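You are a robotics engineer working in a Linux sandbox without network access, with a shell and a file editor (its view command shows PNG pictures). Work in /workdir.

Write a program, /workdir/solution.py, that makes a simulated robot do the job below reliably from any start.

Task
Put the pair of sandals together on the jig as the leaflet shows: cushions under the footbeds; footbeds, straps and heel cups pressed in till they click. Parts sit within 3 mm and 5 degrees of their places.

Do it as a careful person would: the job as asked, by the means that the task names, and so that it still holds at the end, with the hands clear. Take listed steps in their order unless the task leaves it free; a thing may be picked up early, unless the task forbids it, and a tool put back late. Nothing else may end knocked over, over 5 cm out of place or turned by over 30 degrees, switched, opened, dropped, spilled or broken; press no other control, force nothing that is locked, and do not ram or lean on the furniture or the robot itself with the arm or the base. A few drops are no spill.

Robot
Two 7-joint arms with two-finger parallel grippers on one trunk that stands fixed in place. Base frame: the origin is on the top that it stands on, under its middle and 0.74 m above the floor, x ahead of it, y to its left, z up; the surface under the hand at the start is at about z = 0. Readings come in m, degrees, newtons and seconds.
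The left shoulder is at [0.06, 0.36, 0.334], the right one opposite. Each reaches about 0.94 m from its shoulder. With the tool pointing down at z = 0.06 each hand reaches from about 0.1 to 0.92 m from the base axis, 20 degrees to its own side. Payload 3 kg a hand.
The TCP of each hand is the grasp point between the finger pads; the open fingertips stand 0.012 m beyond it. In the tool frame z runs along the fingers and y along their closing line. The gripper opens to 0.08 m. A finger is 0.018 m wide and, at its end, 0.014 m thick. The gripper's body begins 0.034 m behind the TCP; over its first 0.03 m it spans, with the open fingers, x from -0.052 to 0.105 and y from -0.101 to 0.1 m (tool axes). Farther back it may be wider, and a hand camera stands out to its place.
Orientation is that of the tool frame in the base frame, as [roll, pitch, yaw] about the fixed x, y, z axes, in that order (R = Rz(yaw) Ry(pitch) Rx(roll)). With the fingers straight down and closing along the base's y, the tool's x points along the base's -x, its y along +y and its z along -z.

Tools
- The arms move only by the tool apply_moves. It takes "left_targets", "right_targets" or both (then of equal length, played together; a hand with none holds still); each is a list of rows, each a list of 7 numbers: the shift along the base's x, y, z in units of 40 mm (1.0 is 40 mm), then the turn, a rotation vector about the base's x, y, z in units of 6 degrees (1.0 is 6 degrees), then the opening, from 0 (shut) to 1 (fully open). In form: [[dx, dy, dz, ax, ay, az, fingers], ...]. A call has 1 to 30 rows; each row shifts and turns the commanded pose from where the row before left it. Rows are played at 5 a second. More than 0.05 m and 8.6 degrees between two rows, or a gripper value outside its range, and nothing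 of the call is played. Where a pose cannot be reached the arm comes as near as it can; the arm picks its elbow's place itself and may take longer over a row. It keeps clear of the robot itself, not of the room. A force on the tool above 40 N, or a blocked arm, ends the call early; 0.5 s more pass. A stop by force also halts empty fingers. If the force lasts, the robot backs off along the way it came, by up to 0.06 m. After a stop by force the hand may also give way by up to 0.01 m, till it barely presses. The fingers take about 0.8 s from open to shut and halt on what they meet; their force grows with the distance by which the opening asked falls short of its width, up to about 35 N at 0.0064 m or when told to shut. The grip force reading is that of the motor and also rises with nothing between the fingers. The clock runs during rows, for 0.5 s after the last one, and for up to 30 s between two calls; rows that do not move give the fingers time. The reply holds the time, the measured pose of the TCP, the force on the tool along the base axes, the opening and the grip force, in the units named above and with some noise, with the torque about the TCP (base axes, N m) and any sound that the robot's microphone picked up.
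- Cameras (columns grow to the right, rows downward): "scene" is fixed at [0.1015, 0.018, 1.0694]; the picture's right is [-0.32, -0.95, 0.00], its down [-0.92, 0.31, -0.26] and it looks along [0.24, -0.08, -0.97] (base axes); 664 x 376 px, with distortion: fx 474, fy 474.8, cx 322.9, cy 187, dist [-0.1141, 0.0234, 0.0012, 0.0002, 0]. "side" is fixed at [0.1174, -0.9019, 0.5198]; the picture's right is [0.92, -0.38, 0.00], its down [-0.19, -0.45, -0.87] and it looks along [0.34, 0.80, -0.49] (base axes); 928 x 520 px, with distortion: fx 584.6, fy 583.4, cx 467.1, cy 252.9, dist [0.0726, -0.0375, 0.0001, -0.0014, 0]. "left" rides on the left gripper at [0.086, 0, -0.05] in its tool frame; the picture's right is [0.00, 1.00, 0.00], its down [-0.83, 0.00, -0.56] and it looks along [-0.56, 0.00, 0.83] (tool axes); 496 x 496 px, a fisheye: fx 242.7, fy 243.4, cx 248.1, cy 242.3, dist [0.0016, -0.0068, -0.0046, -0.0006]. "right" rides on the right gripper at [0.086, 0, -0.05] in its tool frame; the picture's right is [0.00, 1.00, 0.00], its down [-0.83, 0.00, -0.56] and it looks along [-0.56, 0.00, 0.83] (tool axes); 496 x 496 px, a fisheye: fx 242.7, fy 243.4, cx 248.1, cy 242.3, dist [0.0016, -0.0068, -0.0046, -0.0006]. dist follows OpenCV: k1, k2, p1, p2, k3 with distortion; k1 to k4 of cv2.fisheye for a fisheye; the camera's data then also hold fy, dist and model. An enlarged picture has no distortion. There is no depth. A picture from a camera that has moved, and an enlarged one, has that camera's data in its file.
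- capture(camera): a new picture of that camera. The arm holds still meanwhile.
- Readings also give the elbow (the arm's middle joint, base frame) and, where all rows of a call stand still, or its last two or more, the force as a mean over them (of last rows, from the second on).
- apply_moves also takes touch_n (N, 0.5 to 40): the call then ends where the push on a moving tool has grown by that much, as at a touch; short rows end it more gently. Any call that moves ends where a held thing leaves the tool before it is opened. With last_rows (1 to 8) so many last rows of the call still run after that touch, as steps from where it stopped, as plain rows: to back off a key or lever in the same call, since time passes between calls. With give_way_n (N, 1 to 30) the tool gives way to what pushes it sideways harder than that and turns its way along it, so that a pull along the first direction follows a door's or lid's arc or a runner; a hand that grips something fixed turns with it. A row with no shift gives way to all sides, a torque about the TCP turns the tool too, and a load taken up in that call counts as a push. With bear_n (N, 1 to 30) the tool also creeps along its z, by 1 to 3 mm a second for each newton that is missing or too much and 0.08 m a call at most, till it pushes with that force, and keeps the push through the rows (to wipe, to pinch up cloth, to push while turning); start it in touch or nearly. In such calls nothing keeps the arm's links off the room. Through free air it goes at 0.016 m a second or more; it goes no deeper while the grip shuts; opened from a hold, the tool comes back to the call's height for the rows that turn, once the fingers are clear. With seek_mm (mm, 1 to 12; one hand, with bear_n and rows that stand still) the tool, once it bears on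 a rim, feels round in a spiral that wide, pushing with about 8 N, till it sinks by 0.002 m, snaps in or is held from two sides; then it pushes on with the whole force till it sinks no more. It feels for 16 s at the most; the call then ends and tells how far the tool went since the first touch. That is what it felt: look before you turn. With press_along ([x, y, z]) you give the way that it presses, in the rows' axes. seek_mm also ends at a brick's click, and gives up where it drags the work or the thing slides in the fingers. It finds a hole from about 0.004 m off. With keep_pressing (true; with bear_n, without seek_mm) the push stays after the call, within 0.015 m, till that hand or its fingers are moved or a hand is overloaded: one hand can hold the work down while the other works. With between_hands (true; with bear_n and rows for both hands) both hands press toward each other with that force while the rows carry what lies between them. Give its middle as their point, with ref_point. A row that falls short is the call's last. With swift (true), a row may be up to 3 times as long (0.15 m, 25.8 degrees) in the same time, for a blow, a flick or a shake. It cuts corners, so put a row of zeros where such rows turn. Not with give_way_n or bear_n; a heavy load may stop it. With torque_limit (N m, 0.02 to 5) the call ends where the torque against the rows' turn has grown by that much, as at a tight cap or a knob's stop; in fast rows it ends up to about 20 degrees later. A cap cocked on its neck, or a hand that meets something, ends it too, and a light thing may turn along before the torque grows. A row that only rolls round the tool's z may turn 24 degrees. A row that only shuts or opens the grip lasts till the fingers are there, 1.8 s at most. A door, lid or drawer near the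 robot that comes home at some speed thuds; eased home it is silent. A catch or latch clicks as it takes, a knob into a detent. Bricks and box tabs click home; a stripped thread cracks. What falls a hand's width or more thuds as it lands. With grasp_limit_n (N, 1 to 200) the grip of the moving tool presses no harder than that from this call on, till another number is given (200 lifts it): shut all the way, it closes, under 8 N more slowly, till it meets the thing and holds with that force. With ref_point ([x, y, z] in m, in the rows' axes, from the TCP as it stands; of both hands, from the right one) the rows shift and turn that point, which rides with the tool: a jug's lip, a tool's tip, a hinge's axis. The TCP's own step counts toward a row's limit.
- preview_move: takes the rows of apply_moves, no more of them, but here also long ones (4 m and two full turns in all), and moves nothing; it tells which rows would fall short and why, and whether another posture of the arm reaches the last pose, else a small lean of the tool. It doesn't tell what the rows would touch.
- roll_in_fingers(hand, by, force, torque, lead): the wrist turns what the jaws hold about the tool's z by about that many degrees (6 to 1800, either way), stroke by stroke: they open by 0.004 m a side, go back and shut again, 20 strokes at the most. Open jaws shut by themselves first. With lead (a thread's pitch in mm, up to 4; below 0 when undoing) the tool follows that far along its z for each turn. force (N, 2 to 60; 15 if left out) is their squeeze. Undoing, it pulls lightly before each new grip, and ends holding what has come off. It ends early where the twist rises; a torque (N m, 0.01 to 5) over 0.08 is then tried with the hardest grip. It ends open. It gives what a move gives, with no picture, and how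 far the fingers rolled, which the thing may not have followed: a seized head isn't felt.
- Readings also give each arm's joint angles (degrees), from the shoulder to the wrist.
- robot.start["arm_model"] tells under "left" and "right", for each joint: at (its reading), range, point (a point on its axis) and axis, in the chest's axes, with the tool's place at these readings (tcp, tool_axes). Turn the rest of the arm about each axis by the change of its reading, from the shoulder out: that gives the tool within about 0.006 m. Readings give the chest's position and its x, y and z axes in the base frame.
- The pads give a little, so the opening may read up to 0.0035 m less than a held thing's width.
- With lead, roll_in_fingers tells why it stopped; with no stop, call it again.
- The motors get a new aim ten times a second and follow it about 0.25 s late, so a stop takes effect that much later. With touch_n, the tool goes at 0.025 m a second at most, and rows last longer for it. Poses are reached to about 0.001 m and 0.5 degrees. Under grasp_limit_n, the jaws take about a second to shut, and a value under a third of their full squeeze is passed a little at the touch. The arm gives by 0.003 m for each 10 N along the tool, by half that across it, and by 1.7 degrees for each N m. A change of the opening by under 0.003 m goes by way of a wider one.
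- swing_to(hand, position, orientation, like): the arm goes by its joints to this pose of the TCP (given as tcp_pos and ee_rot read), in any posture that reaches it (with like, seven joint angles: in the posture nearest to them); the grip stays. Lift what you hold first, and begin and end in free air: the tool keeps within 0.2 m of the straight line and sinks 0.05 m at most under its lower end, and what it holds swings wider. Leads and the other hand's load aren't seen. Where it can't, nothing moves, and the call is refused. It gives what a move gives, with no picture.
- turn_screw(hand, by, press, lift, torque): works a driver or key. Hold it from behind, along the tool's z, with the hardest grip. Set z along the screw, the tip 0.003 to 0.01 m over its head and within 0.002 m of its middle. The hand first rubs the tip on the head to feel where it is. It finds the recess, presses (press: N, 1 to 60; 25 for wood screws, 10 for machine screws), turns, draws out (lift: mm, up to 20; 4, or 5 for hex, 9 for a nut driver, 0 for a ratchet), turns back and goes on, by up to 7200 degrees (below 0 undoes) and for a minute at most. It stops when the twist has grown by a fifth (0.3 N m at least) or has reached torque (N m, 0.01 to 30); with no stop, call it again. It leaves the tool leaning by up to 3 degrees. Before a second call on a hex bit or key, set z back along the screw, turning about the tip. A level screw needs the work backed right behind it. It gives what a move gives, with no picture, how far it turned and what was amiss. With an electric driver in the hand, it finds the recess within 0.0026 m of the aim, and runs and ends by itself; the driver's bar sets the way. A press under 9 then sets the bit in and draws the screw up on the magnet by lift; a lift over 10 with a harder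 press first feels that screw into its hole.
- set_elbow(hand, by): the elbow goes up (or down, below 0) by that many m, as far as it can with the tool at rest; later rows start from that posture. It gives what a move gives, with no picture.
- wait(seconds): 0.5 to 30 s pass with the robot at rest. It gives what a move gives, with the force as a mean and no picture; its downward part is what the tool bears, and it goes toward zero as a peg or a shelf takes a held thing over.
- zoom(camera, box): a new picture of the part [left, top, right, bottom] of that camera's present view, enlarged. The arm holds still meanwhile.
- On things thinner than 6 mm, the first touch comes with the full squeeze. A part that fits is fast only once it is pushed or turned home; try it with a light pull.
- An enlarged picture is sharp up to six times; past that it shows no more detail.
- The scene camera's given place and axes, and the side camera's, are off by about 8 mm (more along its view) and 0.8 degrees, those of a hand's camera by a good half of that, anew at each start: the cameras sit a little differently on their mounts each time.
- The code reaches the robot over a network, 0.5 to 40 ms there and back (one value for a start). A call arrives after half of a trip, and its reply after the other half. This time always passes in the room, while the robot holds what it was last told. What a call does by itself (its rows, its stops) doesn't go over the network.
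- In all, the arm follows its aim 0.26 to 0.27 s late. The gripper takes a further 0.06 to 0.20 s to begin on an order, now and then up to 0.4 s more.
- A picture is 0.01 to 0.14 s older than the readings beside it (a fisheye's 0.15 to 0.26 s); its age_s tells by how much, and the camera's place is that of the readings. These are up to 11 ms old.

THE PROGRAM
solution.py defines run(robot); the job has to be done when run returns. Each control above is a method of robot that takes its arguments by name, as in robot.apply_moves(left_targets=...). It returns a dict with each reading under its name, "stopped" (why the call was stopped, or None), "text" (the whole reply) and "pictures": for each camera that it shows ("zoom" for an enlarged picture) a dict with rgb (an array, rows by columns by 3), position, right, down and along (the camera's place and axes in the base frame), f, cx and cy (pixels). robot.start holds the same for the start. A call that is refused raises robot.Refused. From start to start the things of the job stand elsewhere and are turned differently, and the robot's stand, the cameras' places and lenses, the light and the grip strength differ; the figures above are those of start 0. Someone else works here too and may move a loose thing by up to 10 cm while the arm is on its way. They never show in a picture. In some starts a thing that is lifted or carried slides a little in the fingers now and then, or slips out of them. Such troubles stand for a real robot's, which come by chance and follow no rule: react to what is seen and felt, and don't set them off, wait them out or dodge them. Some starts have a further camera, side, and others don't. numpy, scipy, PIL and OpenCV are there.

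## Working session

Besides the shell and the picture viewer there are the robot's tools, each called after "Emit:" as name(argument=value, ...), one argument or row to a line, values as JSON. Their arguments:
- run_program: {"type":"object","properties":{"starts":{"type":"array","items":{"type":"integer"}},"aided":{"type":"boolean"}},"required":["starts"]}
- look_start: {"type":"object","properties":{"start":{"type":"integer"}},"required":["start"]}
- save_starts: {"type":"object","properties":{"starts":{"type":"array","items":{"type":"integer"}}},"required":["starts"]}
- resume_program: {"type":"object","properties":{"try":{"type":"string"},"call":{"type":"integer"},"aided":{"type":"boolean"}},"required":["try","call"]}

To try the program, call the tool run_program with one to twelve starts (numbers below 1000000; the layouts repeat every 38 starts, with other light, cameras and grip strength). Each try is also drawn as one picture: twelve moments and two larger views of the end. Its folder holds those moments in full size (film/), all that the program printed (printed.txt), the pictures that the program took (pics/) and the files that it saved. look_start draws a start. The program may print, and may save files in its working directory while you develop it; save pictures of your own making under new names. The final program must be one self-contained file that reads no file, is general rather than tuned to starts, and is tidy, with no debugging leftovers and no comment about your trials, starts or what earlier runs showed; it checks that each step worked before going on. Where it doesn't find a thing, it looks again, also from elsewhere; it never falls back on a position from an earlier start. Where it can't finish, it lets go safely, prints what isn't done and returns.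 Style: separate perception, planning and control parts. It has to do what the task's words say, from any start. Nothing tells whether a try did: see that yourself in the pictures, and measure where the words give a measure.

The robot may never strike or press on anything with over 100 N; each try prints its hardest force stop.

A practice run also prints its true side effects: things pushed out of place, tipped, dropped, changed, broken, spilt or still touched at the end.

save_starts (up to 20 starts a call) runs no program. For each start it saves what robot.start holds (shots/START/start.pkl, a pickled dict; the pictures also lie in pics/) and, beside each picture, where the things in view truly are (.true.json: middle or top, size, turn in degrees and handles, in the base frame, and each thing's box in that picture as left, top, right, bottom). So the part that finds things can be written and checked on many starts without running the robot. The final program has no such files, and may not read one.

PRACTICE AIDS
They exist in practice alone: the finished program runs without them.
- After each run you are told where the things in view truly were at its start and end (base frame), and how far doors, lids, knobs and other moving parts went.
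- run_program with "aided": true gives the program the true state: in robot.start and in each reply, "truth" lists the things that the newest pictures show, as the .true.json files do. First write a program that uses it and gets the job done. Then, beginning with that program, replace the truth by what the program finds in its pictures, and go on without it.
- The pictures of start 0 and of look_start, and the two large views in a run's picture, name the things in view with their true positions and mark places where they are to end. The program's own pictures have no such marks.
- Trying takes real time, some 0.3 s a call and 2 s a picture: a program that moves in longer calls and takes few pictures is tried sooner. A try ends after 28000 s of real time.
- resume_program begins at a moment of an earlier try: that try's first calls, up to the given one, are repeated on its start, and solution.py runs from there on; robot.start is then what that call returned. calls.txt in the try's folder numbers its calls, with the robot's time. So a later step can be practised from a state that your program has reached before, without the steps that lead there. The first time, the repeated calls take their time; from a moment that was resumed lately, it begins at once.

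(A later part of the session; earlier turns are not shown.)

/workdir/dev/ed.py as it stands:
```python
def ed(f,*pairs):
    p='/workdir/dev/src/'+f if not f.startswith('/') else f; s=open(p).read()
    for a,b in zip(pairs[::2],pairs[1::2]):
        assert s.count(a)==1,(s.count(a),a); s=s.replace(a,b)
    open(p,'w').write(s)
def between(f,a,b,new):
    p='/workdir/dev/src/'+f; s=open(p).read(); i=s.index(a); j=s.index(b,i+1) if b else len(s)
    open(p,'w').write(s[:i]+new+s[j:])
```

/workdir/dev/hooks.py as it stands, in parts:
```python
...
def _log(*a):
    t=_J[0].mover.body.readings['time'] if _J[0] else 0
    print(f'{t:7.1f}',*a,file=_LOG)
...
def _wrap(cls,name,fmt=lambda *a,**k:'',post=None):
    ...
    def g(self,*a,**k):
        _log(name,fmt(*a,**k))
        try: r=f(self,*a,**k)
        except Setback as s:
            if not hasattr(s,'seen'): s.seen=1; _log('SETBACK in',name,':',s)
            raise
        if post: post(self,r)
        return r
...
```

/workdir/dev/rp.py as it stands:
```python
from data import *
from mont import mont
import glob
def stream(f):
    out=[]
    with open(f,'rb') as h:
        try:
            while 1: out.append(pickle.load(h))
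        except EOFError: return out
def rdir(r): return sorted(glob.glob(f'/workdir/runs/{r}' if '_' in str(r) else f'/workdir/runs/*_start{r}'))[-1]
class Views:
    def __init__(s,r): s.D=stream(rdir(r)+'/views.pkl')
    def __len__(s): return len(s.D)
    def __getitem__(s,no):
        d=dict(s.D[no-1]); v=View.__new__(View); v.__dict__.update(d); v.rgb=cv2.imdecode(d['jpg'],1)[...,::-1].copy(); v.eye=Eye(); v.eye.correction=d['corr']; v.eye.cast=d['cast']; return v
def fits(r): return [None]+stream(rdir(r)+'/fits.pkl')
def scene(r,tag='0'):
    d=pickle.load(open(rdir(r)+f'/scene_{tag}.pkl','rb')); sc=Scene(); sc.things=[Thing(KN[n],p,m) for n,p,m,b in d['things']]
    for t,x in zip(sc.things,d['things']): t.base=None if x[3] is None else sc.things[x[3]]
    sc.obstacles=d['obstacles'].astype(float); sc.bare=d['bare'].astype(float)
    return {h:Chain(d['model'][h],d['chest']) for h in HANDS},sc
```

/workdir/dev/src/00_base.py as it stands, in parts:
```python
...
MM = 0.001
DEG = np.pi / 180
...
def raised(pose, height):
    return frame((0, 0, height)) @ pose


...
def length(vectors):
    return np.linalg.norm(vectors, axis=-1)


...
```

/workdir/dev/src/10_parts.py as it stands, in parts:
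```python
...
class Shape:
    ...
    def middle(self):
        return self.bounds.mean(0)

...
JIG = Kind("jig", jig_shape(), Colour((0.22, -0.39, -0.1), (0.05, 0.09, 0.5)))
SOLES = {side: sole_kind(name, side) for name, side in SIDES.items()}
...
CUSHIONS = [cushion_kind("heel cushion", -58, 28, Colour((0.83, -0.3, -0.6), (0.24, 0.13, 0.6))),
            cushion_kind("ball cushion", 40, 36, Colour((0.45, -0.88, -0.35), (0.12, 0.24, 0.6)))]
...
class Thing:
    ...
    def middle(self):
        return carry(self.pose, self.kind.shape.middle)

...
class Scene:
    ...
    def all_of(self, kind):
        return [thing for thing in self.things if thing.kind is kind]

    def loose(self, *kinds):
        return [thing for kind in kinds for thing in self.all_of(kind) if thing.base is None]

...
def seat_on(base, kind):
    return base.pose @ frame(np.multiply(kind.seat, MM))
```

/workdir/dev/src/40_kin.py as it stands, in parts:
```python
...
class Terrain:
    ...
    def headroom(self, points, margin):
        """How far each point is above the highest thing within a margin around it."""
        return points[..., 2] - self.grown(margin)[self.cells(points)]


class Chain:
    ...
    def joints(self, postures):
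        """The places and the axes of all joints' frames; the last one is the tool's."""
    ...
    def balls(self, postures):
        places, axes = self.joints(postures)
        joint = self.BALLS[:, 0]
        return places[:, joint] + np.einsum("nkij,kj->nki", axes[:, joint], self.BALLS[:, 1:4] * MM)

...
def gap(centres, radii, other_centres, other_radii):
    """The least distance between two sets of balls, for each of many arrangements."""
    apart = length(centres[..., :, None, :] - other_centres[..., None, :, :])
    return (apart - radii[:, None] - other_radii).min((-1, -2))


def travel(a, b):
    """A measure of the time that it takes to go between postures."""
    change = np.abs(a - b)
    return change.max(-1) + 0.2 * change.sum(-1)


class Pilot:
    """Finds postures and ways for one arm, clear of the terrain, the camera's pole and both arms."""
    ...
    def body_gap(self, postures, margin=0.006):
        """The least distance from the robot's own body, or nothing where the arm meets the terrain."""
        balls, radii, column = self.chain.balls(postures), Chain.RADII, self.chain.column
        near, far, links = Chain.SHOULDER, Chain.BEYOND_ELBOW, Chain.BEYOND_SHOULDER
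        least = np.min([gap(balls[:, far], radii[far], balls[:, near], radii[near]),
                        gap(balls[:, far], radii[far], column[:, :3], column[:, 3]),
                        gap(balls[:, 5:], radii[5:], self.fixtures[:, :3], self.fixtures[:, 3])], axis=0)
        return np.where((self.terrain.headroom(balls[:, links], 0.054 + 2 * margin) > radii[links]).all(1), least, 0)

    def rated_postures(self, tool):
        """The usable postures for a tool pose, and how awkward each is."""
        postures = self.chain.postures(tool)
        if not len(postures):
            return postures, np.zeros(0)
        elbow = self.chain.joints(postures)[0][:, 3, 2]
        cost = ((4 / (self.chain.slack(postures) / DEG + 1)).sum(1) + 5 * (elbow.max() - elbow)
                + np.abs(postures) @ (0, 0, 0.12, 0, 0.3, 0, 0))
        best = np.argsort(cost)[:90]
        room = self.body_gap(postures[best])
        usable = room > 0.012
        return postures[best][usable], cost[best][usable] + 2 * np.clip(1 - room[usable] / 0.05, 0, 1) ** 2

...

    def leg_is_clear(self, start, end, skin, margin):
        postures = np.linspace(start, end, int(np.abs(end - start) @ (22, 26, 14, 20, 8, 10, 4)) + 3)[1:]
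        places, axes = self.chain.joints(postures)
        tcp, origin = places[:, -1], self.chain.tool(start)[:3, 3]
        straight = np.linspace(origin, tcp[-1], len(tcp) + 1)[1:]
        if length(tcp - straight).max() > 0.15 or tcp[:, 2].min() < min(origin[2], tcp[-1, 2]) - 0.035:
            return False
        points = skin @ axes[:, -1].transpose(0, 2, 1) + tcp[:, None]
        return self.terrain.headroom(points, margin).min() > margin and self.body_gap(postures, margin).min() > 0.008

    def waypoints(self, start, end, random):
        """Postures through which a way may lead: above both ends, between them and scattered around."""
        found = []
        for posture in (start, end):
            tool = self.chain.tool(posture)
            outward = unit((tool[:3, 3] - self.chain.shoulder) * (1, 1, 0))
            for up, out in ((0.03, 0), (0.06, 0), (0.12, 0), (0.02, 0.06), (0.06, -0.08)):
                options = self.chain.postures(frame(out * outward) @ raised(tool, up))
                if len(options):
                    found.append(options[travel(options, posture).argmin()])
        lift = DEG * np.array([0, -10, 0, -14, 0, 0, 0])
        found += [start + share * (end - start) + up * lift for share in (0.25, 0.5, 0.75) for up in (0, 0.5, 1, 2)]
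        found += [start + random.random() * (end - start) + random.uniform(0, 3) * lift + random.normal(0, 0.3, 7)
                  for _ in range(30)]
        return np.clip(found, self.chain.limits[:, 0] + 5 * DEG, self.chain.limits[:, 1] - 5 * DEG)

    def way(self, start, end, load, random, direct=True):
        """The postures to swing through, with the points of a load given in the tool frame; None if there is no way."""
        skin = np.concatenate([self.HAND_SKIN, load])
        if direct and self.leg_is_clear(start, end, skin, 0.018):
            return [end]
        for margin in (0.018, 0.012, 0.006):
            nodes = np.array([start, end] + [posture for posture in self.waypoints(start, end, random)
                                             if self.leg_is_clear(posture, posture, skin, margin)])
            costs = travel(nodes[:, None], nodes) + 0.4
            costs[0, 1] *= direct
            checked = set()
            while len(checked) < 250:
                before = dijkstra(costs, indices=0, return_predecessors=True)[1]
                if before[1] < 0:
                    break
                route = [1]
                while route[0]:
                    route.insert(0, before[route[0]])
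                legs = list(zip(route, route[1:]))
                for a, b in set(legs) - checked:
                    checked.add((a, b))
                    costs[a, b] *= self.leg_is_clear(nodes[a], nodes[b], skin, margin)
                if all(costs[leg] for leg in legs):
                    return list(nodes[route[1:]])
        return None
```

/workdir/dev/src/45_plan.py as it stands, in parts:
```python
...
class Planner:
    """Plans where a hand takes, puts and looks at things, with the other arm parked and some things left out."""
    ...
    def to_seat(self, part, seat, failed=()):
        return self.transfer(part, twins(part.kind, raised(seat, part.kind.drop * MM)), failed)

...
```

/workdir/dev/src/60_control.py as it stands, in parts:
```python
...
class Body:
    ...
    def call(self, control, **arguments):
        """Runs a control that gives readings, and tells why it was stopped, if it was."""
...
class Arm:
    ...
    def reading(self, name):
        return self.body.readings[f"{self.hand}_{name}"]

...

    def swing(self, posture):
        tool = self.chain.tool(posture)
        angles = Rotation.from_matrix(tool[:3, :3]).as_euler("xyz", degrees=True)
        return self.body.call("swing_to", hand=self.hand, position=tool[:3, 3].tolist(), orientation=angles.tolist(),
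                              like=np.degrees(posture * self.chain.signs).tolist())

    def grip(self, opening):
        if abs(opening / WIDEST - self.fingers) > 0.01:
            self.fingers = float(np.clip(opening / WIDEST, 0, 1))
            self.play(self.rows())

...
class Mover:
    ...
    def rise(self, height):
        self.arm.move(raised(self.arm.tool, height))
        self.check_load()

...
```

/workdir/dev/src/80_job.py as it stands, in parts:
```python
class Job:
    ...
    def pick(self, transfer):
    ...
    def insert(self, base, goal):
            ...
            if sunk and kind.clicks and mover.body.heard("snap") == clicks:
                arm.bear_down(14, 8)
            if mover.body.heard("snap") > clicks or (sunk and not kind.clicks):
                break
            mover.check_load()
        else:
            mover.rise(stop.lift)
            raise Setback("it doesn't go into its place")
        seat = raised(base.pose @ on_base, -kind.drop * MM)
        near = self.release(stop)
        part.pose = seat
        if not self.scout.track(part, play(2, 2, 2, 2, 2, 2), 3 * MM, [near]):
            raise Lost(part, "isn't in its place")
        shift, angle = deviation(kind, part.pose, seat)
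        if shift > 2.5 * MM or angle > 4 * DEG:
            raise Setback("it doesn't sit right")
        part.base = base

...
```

```bash
cd /workdir/dev; python - <<'EOF'
from ed import *
ed('40_kin.py',
'''own body, or nothing where the arm meets the terrain."""''','''own body and from the terrain."""''',
'''+ np.abs(postures) @ (0, 0, 0.12, 0, 0.3, 0, 0))''','''+ np.abs(postures) @ (0, 0, 0.12, 0, 0.3, 0, 0) + 3 * (postures[:, 5] < 0))''',
'''self.leg_is_clear(nodes[a], nodes[b], skin, margin)''','''self.leg_is_clear(nodes[a], nodes[b], skin, margin, cramped)''')
between('40_kin.py','        least = np.min([gap','    def rated_postures','''        return np.min([gap(balls[:, far], radii[far], balls[:, near], radii[near]),
                       gap(balls[:, far], radii[far], column[:, :3], column[:, 3]),
                       gap(balls[:, 5:], radii[5:], self.fixtures[:, :3], self.fixtures[:, 3]),
                       (self.terrain.headroom(balls[:, links], 0.054 + 2 * margin) - radii[links]).min(1) + 0.01], axis=0)

''')
between('40_kin.py','    def leg_is_clear','    def waypoints','''    def spare_room(self, postures, skin, margin):
        """For each posture, by how much the hand and the arm have more room than they need."""
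        places, axes = self.chain.joints(postures)
        points = skin @ axes[:, -1].transpose(0, 2, 1) + places[:, -1:]
        return np.c_[self.terrain.headroom(points, margin).min(1) - margin, self.body_gap(postures, margin) - 0.008]

    def leg_is_clear(self, start, end, skin, margin, cramped=False):
        """Whether a swing is safe; a cramped one may start with too little room as long as it loses no more."""
        postures = np.linspace(start, end, int(np.abs(end - start) @ (22, 26, 14, 20, 8, 10, 4)) + 3)
        tcp = self.chain.joints(postures)[0][:, -1]
        straight = np.linspace(tcp[0], tcp[-1], len(tcp))
        if length(tcp - straight).max() > 0.15 or tcp[:, 2].min() < straight[:, 2].min() - 0.035:
            return False
        room = self.spare_room(postures, skin, margin)
        return (room[1:] > cramped * np.minimum(np.maximum.accumulate(room)[:-1] - 2 * MM, 0)).all()

''')
between('40_kin.py','        for margin in (0.018, 0.012','            costs = travel(nodes','''        for margin, cramped in ((0.018, False), (0.012, False), (0.006, False), (0.006, True)):
            nodes = self.waypoints(start, end, random)
            nodes = np.vstack([start, end, nodes[self.spare_room(nodes, skin, margin).min(1) > 0]])
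''')
between('60_control.py','    def swing','    def grip','''    def swing(self, posture, halvings=3):
        """Goes to a posture by the joints; where the robot refuses that, in halves."""
        tool = self.chain.tool(posture)
        angles = Rotation.from_matrix(tool[:3, :3]).as_euler("xyz", degrees=True)
        try:
            return self.body.call("swing_to", hand=self.hand, position=tool[:3, 3].tolist(), orientation=angles.tolist(),
                                  like=np.degrees(posture * self.chain.signs).tolist())
        except Setback:
            if not halvings:
                raise
        return self.swing((self.posture + posture) / 2, halvings - 1) or self.swing(posture, halvings - 1)

''')
ed('80_job.py',
'''        seat = raised(base.pose @ on_base, -kind.drop * MM)
''','''        if kind.drop and tips < 0.7 * MM:
            mover.rise(1.4 * MM - tips)
        seat = raised(base.pose @ on_base, -kind.drop * MM)
''',
'''        if shift > 2.5 * MM or angle > 4 * DEG:''','''        if max(shift, angle * kind.shape.radius) > 3 * MM:''')
ed('/workdir/dev/hooks.py',"_log('SETBACK in',name,':',s)","_log('SETBACK in',name,':',s,np.round(_J[0].mover.arm.reading('joint angles')))")
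EOF
./build.sh; (timeout 280 python t_plan.py 1 5 14 &  timeout 280 python t_plan.py 33 36 20; wait)
cat > /tmp/d.py <<'EOF'
import sys; sys.path.insert(0,'/workdir/dev')
from rp import *
ch,sc=scene('023_start3'); part=min(sc.loose(CUSHIONS[1]),key=lambda t:t.middle[0]); P=Planner(ch,sc,part)
sole=sc.all_of(SOLES[-1])[0]; sole.pose=seat_on(sc.all_of(JIG)[0],sole.kind); P=Planner(ch,sc,part)
t=P.to_seat(part,seat_on(sole,part.kind)); a=t.pick.postures[t.pick.costs.argmin()]; b=t.place.postures[t.place.costs.argmin()]
print(t.hand,t.cost,(a/DEG).round(),P.pilots[t.hand].spare_room(np.array([a,b]),Pilot.HAND_SKIN,.006),np.round(np.array(P.pilots[t.hand].way(a,b,np.zeros((0,3)),np.random.default_rng(0)))/DEG))
EOF
timeout 100 python /tmp/d.py; grep -A1 "pick left ball cushion at \[0.06" ../runs/023_start3/dev.txt | cut -c1-150;  awk '$1>=293 && $1<=312' ../runs/023_start3/dev.txt | grep -E "swing|apply" | cut -c1-140
```

```text
1905 ../solution.py
33 r/23:4 r:2 l/14:3 r:1 r/14:2 r/14:2 r/40:5 r:1 r:1 r:1 r/14:2 r:1 r/14:5 r:4 r1/40:10 . 8
1 l:1 r/14:3 l:2 l:1 r/23:3 r:2 l:1 r/14:3 l:1 r:1 l:1 r:3 l:2 r/14:5 l1/14:6 . 9
5 r/32:5 r:7 l/14:3 r:1 r/14:2 r:1 r/14:3 r:1 r:1 r2/14:7 r/14:3 r:3 r/14:4 r:4 r:6 . 11
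36 l3/14:7 r/23:5 r/40:5 l/23:4 l/23:4 r/23:4 r/23:10 r/23:5 l/40:7 r/32:6 l2/23:8 r/28:6 r/14:9 l/14:5 r1/32:10 . 23
14 l:1 r/14:3 l/14:3 r:2 r/23:3 l/32:5 l:1 r/14:3 l:1 r/23:5 l/14:2 r2/14:7 r:8 r/14:7 l:3 . 16
20 l:1 r/14:3 l:2 r:1 r/23:3 l/32:5 l:1 r/14:3 l:1 r:1 l2:5 r2/14:7 r1/23:8 r/14:7 l:3 . 16
right 5.657757334079728 [ 42.  26.  40. 132.  26.  36.  58.] [[0.084 0.026]
 [0.047 0.092]] [[ 56.  34.  -2. 103.  -2.  75.  -5.]]
  293.2 pick left ball cushion at [0.06 0.15 0.  ] hold (0, 0, 6.5) tilt 0 cost 3.9 lift 0.064
  300.0     swing   [0.4789, 0.1953, 0.1319] F [0.1, 0.5, -0.6] op 0.0502   [ 104.   24.  -75.  148. -124.   19. -130.]
  300.0     swing   [0.4789, 0.1953, 0.1319] F [0.1, 0.5, -0.6] op 0.0502   [ 104.   24.  -75.  148. -124.   19. -130.]
  302.1     swing   [0.0583, 0.1471, 0.0799] F [-1.0, 0.6, 0.0] op 0.0502   [ 149.   14.  -73.  164. -132.  -18. -121.]
  305.4     apply 4x [  0.8  -0.8 -43.7] f50  [0.0591, 0.1449, 0.0354] F [0.4, -1.0, 0.4] op 0.0502   
  307.8     apply 4x [  0.3   0.7 -19.4] f50 {'touch_n': 6} [0.0591, 0.1464, 0.0167] F [0.1, -0.7, 1.2] op 0.0502   
  309.2     apply 1x [0. 0. 0.] f0  [0.0591, 0.1463, 0.0168] F [-0.3, 0.3, 0.7] op 0.034   
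  310.4     apply 3x [ 0.  0. 64.] f0  [0.0599, 0.148, 0.0803] F [0.5, -0.1, -0.2] op 0.034   
```

Emit:
run_program(
  starts=[0,1,5,10,12,14],
  aided=true,
)

```text
start 0: the program ran to its end; ended at 785 s after 749 calls; force stops 0; side effects: none; picture: runs/026_start0/film.png
truly, at the start (base frame, m): sandal jig middle [0.335, -0.09, 0.016], turned -90.0 degrees; left sandal sole middle [0.351, 0.092, 0.014], turned -1.0 degrees; heel cushion middle [0.515, 0.325, 0.005], turned -83.0 degrees; ball cushion middle [0.605, 0.22, 0.005], turned -118.0 degrees; right sandal sole middle [0.325, -0.268, 0.014], turned 0.0 degrees; heel cushion middle [0.161, -0.178, 0.005], turned 100.0 degrees; ball cushion middle [0.262, -0.463, 0.005], turned 172.0 degrees; left footbed middle [0.334, 0.223, 0.004], turned 5.0 degrees; toe strap middle [0.19, 0.181, 0.022], turned -132.0 degrees; instep strap middle [0.508, 0.158, 0.028], turned 178.0 degrees; ankle strap middle [0.499, -0.057, 0.032], turned 4.0 degrees; heel cup middle [0.448, 0.303, 0.026], turned 69.0 degrees; right footbed middle [0.267, -0.384, 0.004], turned 6.0 degrees; toe strap middle [0.44, -0.452, 0.022], turned 104.0 degrees; instep strap middle [0.541, -0.412, 0.028], turned -115.0 degrees; ankle strap middle [0.497, -0.129, 0.032], turned -19.0 degrees
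truly, at the end (base frame, m): sandal jig middle [0.335, -0.09, 0.016], turned -90.0 degrees; left sandal sole middle [0.342, -0.035, 0.035], turned 0.0 degrees; heel cushion middle [0.285, -0.035, 0.036], turned 159.0 degrees; ball cushion middle [0.382, -0.035, 0.036], turned 137.0 degrees; right sandal sole middle [0.344, -0.145, 0.035], turned -1.0 degrees; heel cushion middle [0.285, -0.144, 0.036], turned -22.0 degrees; ball cushion middle [0.383, -0.145, 0.036], turned 73.0 degrees; left footbed middle [0.343, -0.035, 0.045], turned -1.0 degrees; toe strap middle [0.386, -0.146, 0.052], turned -2.0 degrees; instep strap middle [0.342, -0.035, 0.058], turned 180.0 degrees; ankle strap middle [0.499, -0.057, 0.032], turned 4.0 degrees; heel cup middle [0.448, 0.303, 0.026], turned 69.0 degrees; right footbed middle [0.344, -0.145, 0.045], turned -1.0 degrees; toe strap middle [0.384, -0.035, 0.052], turned 0.0 degrees; instep strap middle [0.344, -0.145, 0.058], turned 179.0 degrees; ankle strap middle [0.497, -0.129, 0.032], turned -19.0 degrees
ball cushion: the ball cushion slipped out of the fingers
right footbed: the arm falls short of a pose
instep strap: it doesn't go into its place
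ankle strap: none was found that a hand can take
ankle strap: none was found that a hand can take
ankle strap: none was found that a hand can take
ankle strap: none was found that a hand can take
ankle strap: none was found that a hand can take
ankle strap: none was found that a hand can take
ankle strap: none was found that a hand can take
ankle strap: none was found that a hand can take
ankle strap: none was found that a hand can take
Giving up: the ankle strap couldn't be put in
Not done: ankle strap (left sandal), ankle strap (right sandal), heel cup (left sandal), heel cup (right sandal)

start 1: the program ran to its end; ended at 717 s after 664 calls; force stops 0; side effects: none; picture: runs/026_start1/film.png
truly, at the start (base frame, m): sandal jig middle [0.335, -0.39, 0.016], turned -90.0 degrees; left sandal sole middle [0.333, -0.214, 0.014], turned -1.0 degrees; heel cushion middle [0.258, -0.055, 0.005], turned -15.0 degrees; ball cushion middle [0.503, -0.05, 0.005], turned -38.0 degrees; right sandal sole middle [0.285, -0.575, 0.014], turned 5.0 degrees; heel cushion middle [0.354, -0.762, 0.005], turned -133.0 degrees; ball cushion middle [0.141, -0.672, 0.005], turned -12.0 degrees; left footbed middle [0.335, -0.122, 0.004], turned 0.0 degrees; toe strap middle [0.501, 0.013, 0.022], turned -101.0 degrees; instep strap middle [0.426, -0.061, 0.028], turned 92.0 degrees; ankle strap middle [0.489, -0.296, 0.032], turned 13.0 degrees; heel cup middle [0.517, -0.12, 0.026], turned 24.0 degrees; right footbed middle [0.465, -0.707, 0.004], turned 95.0 degrees; toe strap middle [0.278, -0.738, 0.022], turned 1.0 degrees; instep strap middle [0.495, -0.565, 0.028], turned -11.0 degrees; ankle strap middle [0.437, -0.56, 0.032], turned 8.0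 degrees
truly, at the end (base frame, m): sandal jig middle [0.335, -0.39, 0.016], turned -90.0 degrees; left sandal sole middle [0.342, -0.333, 0.035], turned 1.0 degrees; heel cushion middle [0.285, -0.333, 0.036], turned -46.0 degrees; ball cushion middle [0.383, -0.447, 0.036], turned -69.0 degrees; right sandal sole middle [0.342, -0.446, 0.035], turned 0.0 degrees; heel cushion middle [0.284, -0.446, 0.036], turned -104.0 degrees; ball cushion middle [0.383, -0.333, 0.036], turned 109.0 degrees; left footbed middle [0.343, -0.333, 0.045], turned 1.0 degrees; toe strap middle [0.384, -0.332, 0.052], turned 0.0 degrees; instep strap middle [0.342, -0.333, 0.058], turned -179.0 degrees; ankle strap middle [0.478, -0.339, 0.026], turned -26.0 degrees; heel cup middle [0.517, -0.12, 0.026], turned 24.0 degrees; right footbed middle [0.343, -0.446, 0.045], turned 0.0 degrees; toe strap middle [0.384, -0.447, 0.052], turned -1.0 degrees; instep strap middle [0.342, -0.446, 0.058], turned 0.0 degrees; ankle strap middle [0.302, -0.333, 0.062], turned 1.0 degrees
ankle strap: the ankle strap slipped out of the fingers
ankle strap: none was found that a hand can take
ankle strap: none was found that a hand can take
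ankle strap: none was found that a hand can take
ankle strap: none was found that a hand can take
ankle strap: none was found that a hand can take
ankle strap: none was found that a hand can take
ankle strap: none was found that a hand can take
ankle strap: none was found that a hand can take
ankle strap: none was found that a hand can take
Giving up: the ankle strap couldn't be put in
Not done: ankle strap (right sandal), heel cup (left sandal), heel cup (right sandal)

start 5: the program ran to its end; ended at 126 s after 92 calls; force stops 0; side effects: none; picture: runs/026_start5/film.png
truly, at the start (base frame, m): sandal jig middle [0.335, -0.49, 0.016], turned -90.0 degrees; left sandal sole middle [0.271, -0.318, 0.014], turned -3.0 degrees; heel cushion middle [0.2, -0.23, 0.005], turned -15.0 degrees; ball cushion middle [0.466, -0.114, 0.005], turned 155.0 degrees; right sandal sole middle [0.078, -0.539, 0.014], turned -7.0 degrees; heel cushion middle [0.047, -0.764, 0.005], turned -123.0 degrees; ball cushion middle [0.192, -0.746, 0.005], turned 92.0 degrees; left footbed middle [0.343, -0.214, 0.004], turned -2.0 degrees; toe strap middle [0.533, -0.269, 0.022], turned 18.0 degrees; instep strap middle [0.466, -0.311, 0.028], turned -73.0 degrees; ankle strap middle [0.486, -0.455, 0.032], turned -12.0 degrees; heel cup middle [0.554, -0.177, 0.026], turned 134.0 degrees; right footbed middle [0.323, -0.804, 0.004], turned 9.0 degrees; toe strap middle [0.469, -0.805, 0.022], turned 170.0 degrees; instep strap middle [0.61, -0.827, 0.028], turned 20.0 degrees; ankle strap middle [0.48, -0.657, 0.032], turned 13.0 degrees
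truly, at the end (base frame, m): sandal jig middle [0.335, -0.49, 0.016], turned -90.0 degrees; left sandal sole middle [0.271, -0.318, 0.014], turned -3.0 degrees; heel cushion middle [0.2, -0.23, 0.005], turned -15.0 degrees; ball cushion middle [0.466, -0.114, 0.005], turned 155.0 degrees; right sandal sole middle [0.078, -0.539, 0.014], turned -7.0 degrees; heel cushion middle [0.047, -0.764, 0.005], turned -123.0 degrees; ball cushion middle [0.192, -0.746, 0.005], turned 92.0 degrees; left footbed middle [0.343, -0.214, 0.004], turned -2.0 degrees; toe strap middle [0.533, -0.269, 0.022], turned 18.0 degrees; instep strap middle [0.466, -0.311, 0.028], turned -73.0 degrees; ankle strap middle [0.486, -0.455, 0.032], turned -12.0 degrees; heel cup middle [0.554, -0.177, 0.026], turned 134.0 degrees; right footbed middle [0.323, -0.804, 0.004], turned 9.0 degrees; toe strap middle [0.469, -0.805, 0.022], turned 170.0 degrees; instep strap middle [0.61, -0.827, 0.028], turned 20.0 degrees; ankle strap middle [0.48, -0.657, 0.032], turned 13.0 degrees
Giving up: the jig's pictures don't agree with each other
Not done: left sole (left sandal), right sole (right sandal), heel cushion (left sandal), ball cushion (left sandal), heel cushion (right sandal), ball cushion (right sandal), left footbed (left sandal), right footbed (right sandal), toe strap (left sandal), toe strap (right sandal), instep strap (left sandal), instep strap (right sandal), ankle strap (left sandal), ankle strap (right sandal), heel cup (left sandal), heel cup (right sandal)

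start 10: the program ran to its end; ended at 271 s after 235 calls; force stops 0; side effects: sp sole right is still touched; picture: runs/026_start10/film.png
truly, at the start (base frame, m): sandal jig middle [0.335, -0.14, 0.016], turned -90.0 degrees; left sandal sole middle [0.331, 0.035, 0.014], turned -5.0 degrees; heel cushion middle [0.163, -0.004, 0.005], turned -149.0 degrees; ball cushion middle [0.381, 0.213, 0.005], turned -29.0 degrees; right sandal sole middle [0.239, -0.307, 0.014], turned 0.0 degrees; heel cushion middle [0.311, -0.523, 0.005], turned 25.0 degrees; ball cushion middle [0.39, -0.475, 0.005], turned -159.0 degrees; left footbed middle [0.323, 0.135, 0.004], turned 1.0 degrees; toe strap middle [0.447, 0.235, 0.022], turned -151.0 degrees; instep strap middle [0.515, 0.225, 0.028], turned -44.0 degrees; ankle strap middle [0.501, -0.12, 0.032], turned 7.0 degrees; heel cup middle [0.475, 0.109, 0.026], turned -18.0 degrees; right footbed middle [0.256, -0.408, 0.004], turned 5.0 degrees; toe strap middle [0.478, -0.325, 0.022], turned -42.0 degrees; instep strap middle [0.481, -0.498, 0.028], turned -153.0 degrees; ankle strap middle [0.393, -0.325, 0.032], turned 1.0 degrees
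truly, at the end (base frame, m): sandal jig middle [0.335, -0.14, 0.016], turned -90.0 degrees; left sandal sole middle [0.343, -0.085, 0.035], turned 0.0 degrees; heel cushion middle [0.163, -0.004, 0.005], turned -149.0 degrees; ball cushion middle [0.381, 0.213, 0.005], turned -29.0 degrees; right sandal sole middle [0.418, 0.359, 0.631], turned -180.0 degrees; heel cushion middle [0.311, -0.523, 0.005], turned 25.0 degrees; ball cushion middle [0.39, -0.475, 0.005], turned -159.0 degrees; left footbed middle [0.323, 0.135, 0.004], turned 1.0 degrees; toe strap middle [0.447, 0.235, 0.022], turned -151.0 degrees; instep strap middle [0.515, 0.225, 0.028], turned -44.0 degrees; ankle strap middle [0.501, -0.12, 0.032], turned 7.0 degrees; heel cup middle [0.475, 0.109, 0.026], turned -18.0 degrees; right footbed middle [0.256, -0.408, 0.004], turned 5.0 degrees; toe strap middle [0.478, -0.325, 0.022], turned -42.0 degrees; instep strap middle [0.481, -0.498, 0.028], turned -153.0 degrees; ankle strap middle [0.393, -0.325, 0.032], turned 1.0 degrees
right sole: the right sole can't be made out in the fingers
right sole: the right sole can't be made out in the fingers
right sole: the right sole can't be made out in the fingers
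right sole: the right sole can't be made out in the fingers
right sole: the right sole can't be made out in the fingers
right sole: the right sole can't be made out in the fingers
right sole: the right sole can't be made out in the fingers
right sole: the right sole can't be made out in the fingers
right sole: the right sole can't be made out in the fingers
Giving up: the right sole couldn't be put in
Not done: right sole (right sandal), heel cushion (left sandal), ball cushion (left sandal), heel cushion (right sandal), ball cushion (right sandal), left footbed (left sandal), right footbed (right sandal), toe strap (left sandal), toe strap (right sandal), instep strap (left sandal), instep strap (right sandal), ankle strap (left sandal), ankle strap (right sandal), heel cup (left sandal), heel cup (right sandal)

start 12: the program ran to its end; ended at 757 s after 838 calls; force stops 0; side effects: none; picture: runs/026_start12/film.png
truly, at the start (base frame, m): sandal jig middle [0.335, 0.01, 0.016], turned -90.0 degrees; left sandal sole middle [0.315, 0.182, 0.014], turned 0.0 degrees; heel cushion middle [0.16, 0.256, 0.005], turned -21.0 degrees; ball cushion middle [0.084, 0.221, 0.005], turned 36.0 degrees; right sandal sole middle [0.328, -0.165, 0.014], turned 2.0 degrees; heel cushion middle [0.299, -0.376, 0.005], turned -70.0 degrees; ball cushion middle [0.471, -0.359, 0.005], turned 163.0 degrees; left footbed middle [0.326, 0.287, 0.004], turned 1.0 degrees; toe strap middle [0.488, 0.401, 0.022], turned -37.0 degrees; instep strap middle [0.379, 0.364, 0.028], turned 178.0 degrees; ankle strap middle [0.505, 0.133, 0.032], turned 10.0 degrees; heel cup middle [0.507, 0.294, 0.026], turned 73.0 degrees; right footbed middle [0.314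, -0.287, 0.004], turned 10.0 degrees; toe strap middle [0.602, -0.27, 0.022], turned -60.0 degrees; instep strap middle [0.492, -0.153, 0.028], turned 87.0 degrees; ankle strap middle [0.494, -0.049, 0.032], turned -6.0 degrees
truly, at the end (base frame, m): sandal jig middle [0.335, 0.01, 0.016], turned -90.0 degrees; left sandal sole middle [0.344, 0.065, 0.035], turned 1.0 degrees; heel cushion middle [0.286, -0.046, 0.036], turned 99.0 degrees; ball cushion middle [0.383, -0.047, 0.036], turned 110.0 degrees; right sandal sole middle [0.343, -0.046, 0.035], turned 0.0 degrees; heel cushion middle [0.286, 0.064, 0.036], turned -69.0 degrees; ball cushion middle [0.384, 0.065, 0.036], turned -121.0 degrees; left footbed middle [0.344, 0.065, 0.045], turned 1.0 degrees; toe strap middle [0.386, 0.066, 0.052], turned -179.0 degrees; instep strap middle [0.344, 0.065, 0.058], turned -179.0 degrees; ankle strap middle [0.303, -0.046, 0.062], turned 0.0 degrees; heel cup middle [0.265, -0.046, 0.056], turned -1.0 degrees; right footbed middle [0.343, -0.046, 0.045], turned 0.0 degrees; toe strap middle [0.385, -0.047, 0.052], turned 0.0 degrees; instep strap middle [0.343, -0.046, 0.058], turned 0.0 degrees; ankle strap middle [0.304, 0.064, 0.062], turned 1.0 degrees
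heel cushion: there is no way to a pose
heel cushion: there is no way to a pose
heel cushion: there is no way to a pose
heel cushion: there is no way to a pose
Both sandals are together.

start 14: the program ran to its end; ended at 447 s after 400 calls; force stops 0; side effects: none; picture: runs/026_start14/film.png
truly, at the start (base frame, m): sandal jig middle [0.335, -0.39, 0.016], turned -90.0 degrees; left sandal sole middle [0.239, -0.223, 0.014], turned 0.0 degrees; heel cushion middle [0.139, -0.054, 0.005], turned -168.0 degrees; ball cushion middle [0.085, -0.198, 0.005], turned 161.0 degrees; right sandal sole middle [0.32, -0.567, 0.014], turned 3.0 degrees; heel cushion middle [0.443, -0.693, 0.005], turned 50.0 degrees; ball cushion middle [0.17, -0.695, 0.005], turned -163.0 degrees; left footbed middle [0.334, -0.092, 0.004], turned -18.0 degrees; toe strap middle [0.541, -0.034, 0.022], turned 79.0 degrees; instep strap middle [0.588, -0.104, 0.028], turned -79.0 degrees; ankle strap middle [0.5, -0.363, 0.032], turned -3.0 degrees; heel cup middle [0.387, -0.222, 0.026], turned 45.0 degrees; right footbed middle [0.314, -0.704, 0.004], turned 12.0 degrees; toe strap middle [0.485, -0.571, 0.022], turned 118.0 degrees; instep strap middle [0.601, -0.678, 0.028], turned 164.0 degrees; ankle strap middle [0.489, -0.434, 0.032], turned 16.0 degrees
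truly, at the end (base frame, m): sandal jig middle [0.335, -0.39, 0.016], turned -90.0 degrees; left sandal sole middle [0.343, -0.335, 0.035], turned 0.0 degrees; heel cushion middle [0.285, -0.334, 0.036], turned -80.0 degrees; ball cushion middle [0.085, -0.198, 0.005], turned 161.0 degrees; right sandal sole middle [0.343, -0.446, 0.035], turned 0.0 degrees; heel cushion middle [0.285, -0.447, 0.036], turned 50.0 degrees; ball cushion middle [0.383, -0.336, 0.036], turned -57.0 degrees; left footbed middle [0.334, -0.092, 0.004], turned -18.0 degrees; toe strap middle [0.541, -0.034, 0.022], turned 79.0 degrees; instep strap middle [0.588, -0.104, 0.028], turned -79.0 degrees; ankle strap middle [0.5, -0.363, 0.032], turned -3.0 degrees; heel cup middle [0.387, -0.222, 0.026], turned 45.0 degrees; right footbed middle [0.314, -0.704, 0.004], turned 12.0 degrees; toe strap middle [0.485, -0.571, 0.022], turned 118.0 degrees; instep strap middle [0.601, -0.678, 0.028], turned 164.0 degrees; ankle strap middle [0.489, -0.434, 0.032], turned 16.0 degrees
ball cushion: the ball cushion isn't where it was
heel cushion: it doesn't sit right
heel cushion: none was found that a hand can take
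heel cushion: none was found that a hand can take
heel cushion: none was found that a hand can take
heel cushion: none was found that a hand can take
heel cushion: none was found that a hand can take
heel cushion: none was found that a hand can take
heel cushion: none was found that a hand can take
heel cushion: none was found that a hand can take
Giving up: the heel cushion couldn't be put in
Not done: heel cushion (right sandal), ball cushion (right sandal), left footbed (left sandal), right footbed (right sandal), toe strap (left sandal), toe strap (right sandal), instep strap (left sandal), instep strap (right sandal), ankle strap (left sandal), ankle strap (right sandal), heel cup (left sandal), heel cup (right sandal)
```

View /workdir/runs/026_start12/film.png

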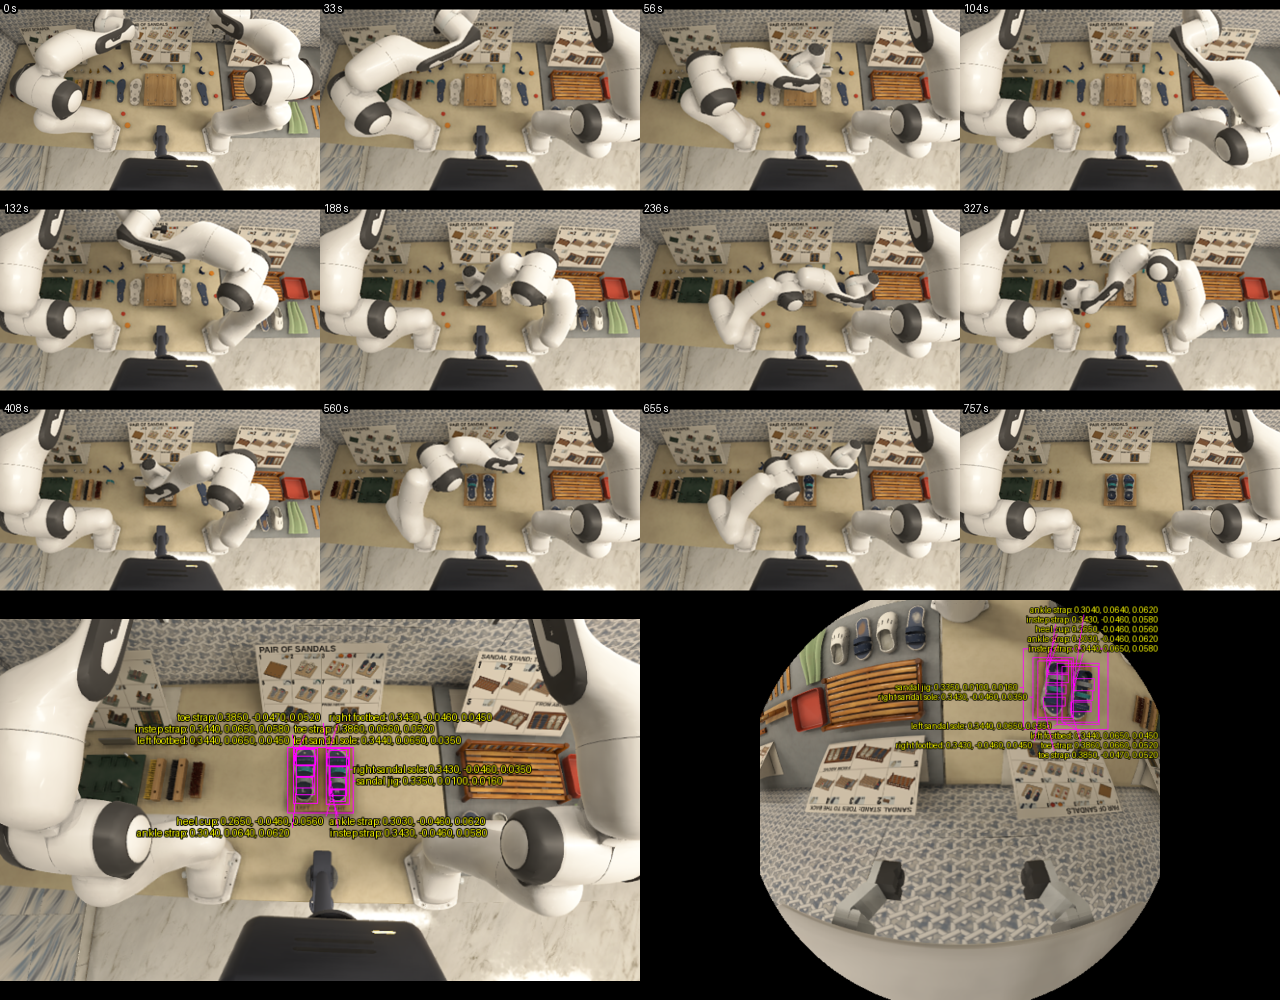

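```bash
cd /workdir/runs; tail -qn1 026_*/dev.txt; grep -E "#|calib|SETB" 026_start5/dev.txt | cut -c1-170; grep -E "#1[0-9] |SETB" 026_start10/dev.txt | cut -c1-150 | tail -14 | head -7; grep -B12 -m1 "sit right" 026_start14/dev.txt | cut -c1-150; grep -E "SETB" 026_start12/dev.txt;  grep -c "pop" 026_*/dev.txt
```

```text
  784.6 END real 740 cpu 116
  716.6 END real 665 cpu 113
  270.9 END real 287 cpu 65
  757.4 END real 711 cpu 88
  446.8 END real 458 cpu 123
  126.1 END real 85 cpu 12
   49.2 calibrate 
   90.0   #1 calibrate jig e0.65 c0.88 s0.99 d [-0.5  1.5  0.1  0.   0.   0.5] TRUE-err [ 0.7 -0.4 -0.3] yaw 0.1 tilt 0.0/0 [-3.3 -0.5  2.7 -0.1  0.1 -0.2]
   90.0 calibrate 
  121.9   #2 calibrate jig e0.38 c0.97 s1.00 d [-0.   0.9 -0.   0.   0.  -0.2] TRUE-err [ 0.6  0.5 -0.3] yaw -0.1 tilt 0.0/0 [-0.2 -0.1 -2.7 -0.1 -0.2 -0.3]
  121.9 SETBACK in calibrate : the jig's pictures don't agree with each other [ -34.  -20.   -6.  162.   -3.   38. -127.]
  251.4   #15 measure_load** right sole e0.23 c0.60 s0.97 d [ 1.3 -1.   0.5 -0.3  7.7  1.6] TRUE-err [ 2.3 -0.9 -5.9] yaw 1.3 tilt 7.8/24 
  251.4 SETBACK in set_down : the right sole can't be made out in the fingers [ 45.  16.   0. 146.   0.  18.  44.]
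  253.7   #16 measure_load** right sole e0.26 c0.67 s0.93 d [-2.2 -0.6  2.9 -0.2 10.1  0.9] TRUE-err [-0.8 -0.6 -3.5] yaw 0.7 tilt 10.2/24 
  253.7 SETBACK in set_down : the right sole can't be made out in the fingers [ 45.  16.   0. 146.   0.  18.  44.]
  255.9   #17 measure_load** right sole e0.26 c0.67 s0.93 d [-2.  -0.4  2.6 -0.4 10.   0.3] TRUE-err [-0.7 -0.3 -3.9] yaw 0.0 tilt 10.1/24 
  255.9 SETBACK in set_down : the right sole can't be made out in the fingers [ 45.  16.   0. 146.   0.  18.  44.]
  258.1   #18 measure_load** right sole e0.27 c0.67 s0.93 d [-1.8 -0.2  2.5 -0.2  9.8  0.3] TRUE-err [-0.5 -0.2 -3.9] yaw 0.1 tilt 9.9/24 
  404.1     apply 1x [-0.4  0.8  1. ] f0  [0.2849, -0.4463, 0.0605] F [0.5, 0.9, 0.7] op 0.0263   
  404.8     apply 1x [-0.4  0.8 -0.1] f0  [0.2844, -0.4447, 0.0604] F [-0.4, 0.4, -0.7] op 0.0263   
  405.7     apply 1x [ 0.1 -0.8  0. ] f0  [0.2839, -0.4454, 0.0603] F [0.0, 0.5, 0.0] op 0.0263   
  406.4     apply 1x [ 0.6 -0.1  0.1] f0  [0.285, -0.4459, 0.0605] F [-0.8, 0.2, -0.3] op 0.0263   
  407.1     apply 1x [-0.5  0.4 -0.1] f0  [0.2849, -0.4449, 0.0602] F [0.3, 0.0, 0.2] op 0.0263   
  407.9     apply 1x [-0.4 -0.6  0.2] f0  [0.284, -0.4446, 0.0613] F [-0.2, -0.1, -0.5] op 0.0263   
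  409.2     apply 4x [ 0.5 -0.9 -8.9] f0 {'touch_n': 5} [0.285, -0.4464, 0.0558] F [-0.3, -0.5, 0.6] op 0.0263 row 4 (right hand): TOUCH  
  409.9     apply 1x [0.  0.  1.5] f0  [0.2847, -0.4461, 0.0572] F [-0.2, 0.2, -0.2] op 0.0263   
  409.9 release 
  410.8     apply 1x [0. 0. 0.] f42  [0.2847, -0.4462, 0.0572] F [0.2, 0.3, -0.4] op 0.0424   
  413.0     apply 3x [ 0.  0. 50.] f42  [0.2851, -0.4454, 0.1066] F [0.2, 0.2, -0.2] op 0.0424   
  414.1   #47 track heel cushion e0.89 c0.71 s0.91 d [-0.4  0.3  3.5 -1.2 -2.1 -0. ] TRUE-err [-0.7  2.2  3.9] yaw 0.0 tilt 2.3/0 
  414.1 SETBACK in insert : it doesn't sit right [-24. -12.   2. 170.   4.  42.   4.]
  307.1 SETBACK in pick : there is no way to a pose [ 40.  43.  38. 116. -38.  24. -19.]
  311.8 SETBACK in pick : there is no way to a pose [ 39.  44.  39. 114. -30.  29. -45.]
  318.9 SETBACK in pick : there is no way to a pose [ 29.  55.  56.  98. -47.  50.  68.]
  329.1 SETBACK in pick : there is no way to a pose [ 29.  55.  53. 105. -40.  47. -78.]
026_start0/dev.txt:0
026_start1/dev.txt:0
026_start10/dev.txt:0
026_start12/dev.txt:0
026_start14/dev.txt:0
026_start5/dev.txt:0
```

```bash
cd /workdir/dev; cat smap.py; grep -E "found|SETB| pick " ../runs/026_start0/dev.txt | grep -E "ankle|cup|SETB" | cut -c1-150; grep -B14 -m1 "made out" ../runs/026_start10/dev.txt | cut -c1-170; grep -B7 -A3 -m1 "slipped" ../runs/026_start1/dev.txt | cut -c1-200; grep -c REFUSED ../runs/026*/dev.txt
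```

```text
from rp import *
import sys
def smap(r,tag='end',K=500):
    ch,sc=scene(r,tag); im=np.full((int(1.2*K),int(2.2*K),3),255,np.uint8)
    def px(p): return np.c_[(1.1-p[:,1])*K,(1.0-p[:,0])*K].astype(int)
    for u in px(sc.bare[::2]): cv2.circle(im,tuple(map(int,u)),1,(235,235,235),-1)
    P=sc.obstacles[np.argsort(sc.obstacles[:,2])]; C=cv2.applyColorMap((np.clip(P[:,2]/.33,0,1)*255).astype(np.uint8)[:,None],cv2.COLORMAP_JET)[:,0]
    for u,c,p in zip(px(P),C,P): cv2.circle(im,tuple(map(int,u)),1,(0,0,0) if p[2]>1 else tuple(map(int,c)),-1)
    for t in sc.things:
        for u in px(t.sparse_skin): cv2.circle(im,tuple(map(int,u)),1,(200,0,200),-1)
    for x in np.arange(0,1.01,.1): cv2.line(im,(0,int((1-x)*K)),(15,int((1-x)*K)),0); cv2.putText(im,f'{x:.1f}',(16,int((1-x)*K)+4),0,.35,0)
    for y in np.arange(-1,1.01,.2): cv2.putText(im,f'|{y:.1f}',(int((1.1-y)*K),im.shape[0]-4),0,.35,0)
    cv2.putText(im,str(r),(60,20),0,.6,0); return im
if __name__=='__main__':
    ims=[smap(r,K=450) for r in sys.argv[1:]]; ims+=[ims[0]*0]*(len(ims)%2)
    cv2.imwrite('/workdir/pics/m1.png',np.vstack([np.hstack(ims[i:i+2]) for i in range(0,len(ims),2)]))
  169.1    found ankle strap [ 0.5  -0.13  0.03] 1.15 lean 0
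  169.1    found ankle strap [ 0.5  -0.06  0.03] 1.06 lean 0
  169.1    found heel cup [ 0.47 -0.3   0.03] 1.23 lean 0
  169.1    found heel cup [0.45 0.3  0.03] 1.2 lean 0
  362.4 SETBACK in insert : the ball cushion slipped out of the fingers [ 15.   6.  14. 149.  -5.  39.  -2.]
  462.1 SETBACK in pick : the arm falls short of a pose [ 58.  67.  26.  57. -12.  62.  82.]
  659.6 SETBACK in insert : it doesn't go into its place [ 49.   3.  -0. 151.   0.  26.  49.]
  752.2 SETBACK in step : the ankle strap couldn't be put in [ 56.  26.   3. 114.  14.  48.  47.]
  226.1     apply 1x [0. 0. 0.] f75  [0.3211, -0.0837, 0.0374] F [-0.4, -0.2, 0.2] op 0.0757   
  228.3     apply 3x [ 0.  0. 50.] f75  [0.3229, -0.0827, 0.0884] F [0.6, 0.4, 0.5] op 0.0757   
  229.4   #10 track left sole e0.86 c0.83 s0.93 d [-0.5  0.1 -0.1 -0.2 -0.   0.5] TRUE-err [-0.   0.4  0.1] yaw 0.4 tilt 0.2/0 
  229.4 step ======== right sole 1 real 242 cpu 61
  229.4 pick left right sole at [ 0.24 -0.31  0.01] hold (-22, -1.2, 12) tilt 0 cost 2.7 lift 0.050
  231.2     swing   [0.339, -0.2577, 0.2448] F [-0.3, -0.1, -0.2] op 0.0757   [ 52.  21.  15. 109. -16.  35.  26.]
  234.3     swing   [0.2184, -0.308, 0.0672] F [0.0, -0.2, -0.3] op 0.0757   [ 33.  65.  57.  90. -61.  61. -73.]
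  235.3   #11 track right sole e0.85 c0.85 s1.00 d [-0.3 -0.1 -0.4  0.   0.   0. ] TRUE-err [ 0.7 -0.4 -0.4] yaw -0.4 tilt 0.0/0 
  236.8     apply 3x [ -0.6  -0.5 -30.9] f75  [0.2176, -0.3082, 0.0359] F [0.3, 0.0, 0.0] op 0.0757   
  237.8   #12 track right sole e0.83 c0.86 s1.00 d [-0.   0.1  0.1  0.   0.   0. ] TRUE-err [ 0.7 -0.3 -0.3] yaw -0.4 tilt 0.0/0 
  239.3     apply 4x [ -0.2  -0.2 -19.7] f75 {'touch_n': 6} [0.2172, -0.3083, 0.0161] F [-0.3, 0.2, -0.3] op 0.0757   
  240.8     apply 1x [0. 0. 0.] f0  [0.2173, -0.3084, 0.0162] F [0.4, -0.2, -0.1] op 0.0613   
  242.0     apply 3x [ 0.  0. 50.] f0  [0.2184, -0.3086, 0.0667] F [1.0, 1.0, -1.1] op 0.0611   
  243.0   #13 measure_load** right sole e0.20 c0.71 s0.90 d [  4.7  -0.3   3.5   0.6 -11.8  -1. ] TRUE-err [ 2.4  0.  -2.5] yaw -1.5 tilt 11.9/24 
  243.0 SETBACK in pick : the right sole can't be made out in the fingers [ 33.  66.  58.  89. -61.  61. -73.]
  621.3     apply 4x [ -1.2   0.4 -19. ] f68 {'touch_n': 6} [0.4877, -0.2978, 0.0338] F [-0.2, 0.4, -0.5] op 0.0679   
  622.0     apply 1x [ 0.7  1.6 -0.2] f68  [0.4884, -0.2958, 0.0336] F [0.7, -0.8, 0.0] op 0.0679   
  623.7     apply 1x [0. 0. 0.] f0  [0.4885, -0.2958, 0.0336] F [-0.6, 0.0, 0.2] op 0.0529   
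  624.9     apply 3x [ 0.   0.  69.5] f0  [0.4881, -0.2963, 0.102] F [0.8, -0.3, -0.7] op 0.0529   
  625.9   #105 measure_load ankle strap e0.85 c0.89 s0.73 d [-0.  -0.1  0.3 -0.5  0.3 -0. ] TRUE-err [ 0.4 -0.4  0.5] yaw 0.2 tilt 0.5/0 
  625.9 insert 
  627.6     swing   [0.4477, -0.3432, 0.2092] F [0.4, -0.5, 1.3] op 0.0001 stopped (left hand): the held thing left the tool ['heard: thud'] [ 50.  54.  20.  58. -19.  63.  80.]
  627.6 SETBACK in insert : the ankle strap slipped out of the fingers [ 50.  54.  20.  58. -19.  63.  80.]
  627.6 find_again 
  627.6 search_near 
  629.0     apply 1x [0. 0. 0.] f80  [0.4484, -0.3425, 0.2078] F [0.1, -0.7, -0.5] op 0.08   
../runs/026_start0/dev.txt:0
../runs/026_start1/dev.txt:3
../runs/026_start10/dev.txt:0
../runs/026_start12/dev.txt:56
../runs/026_start14/dev.txt:0
../runs/026_start5/dev.txt:0
```

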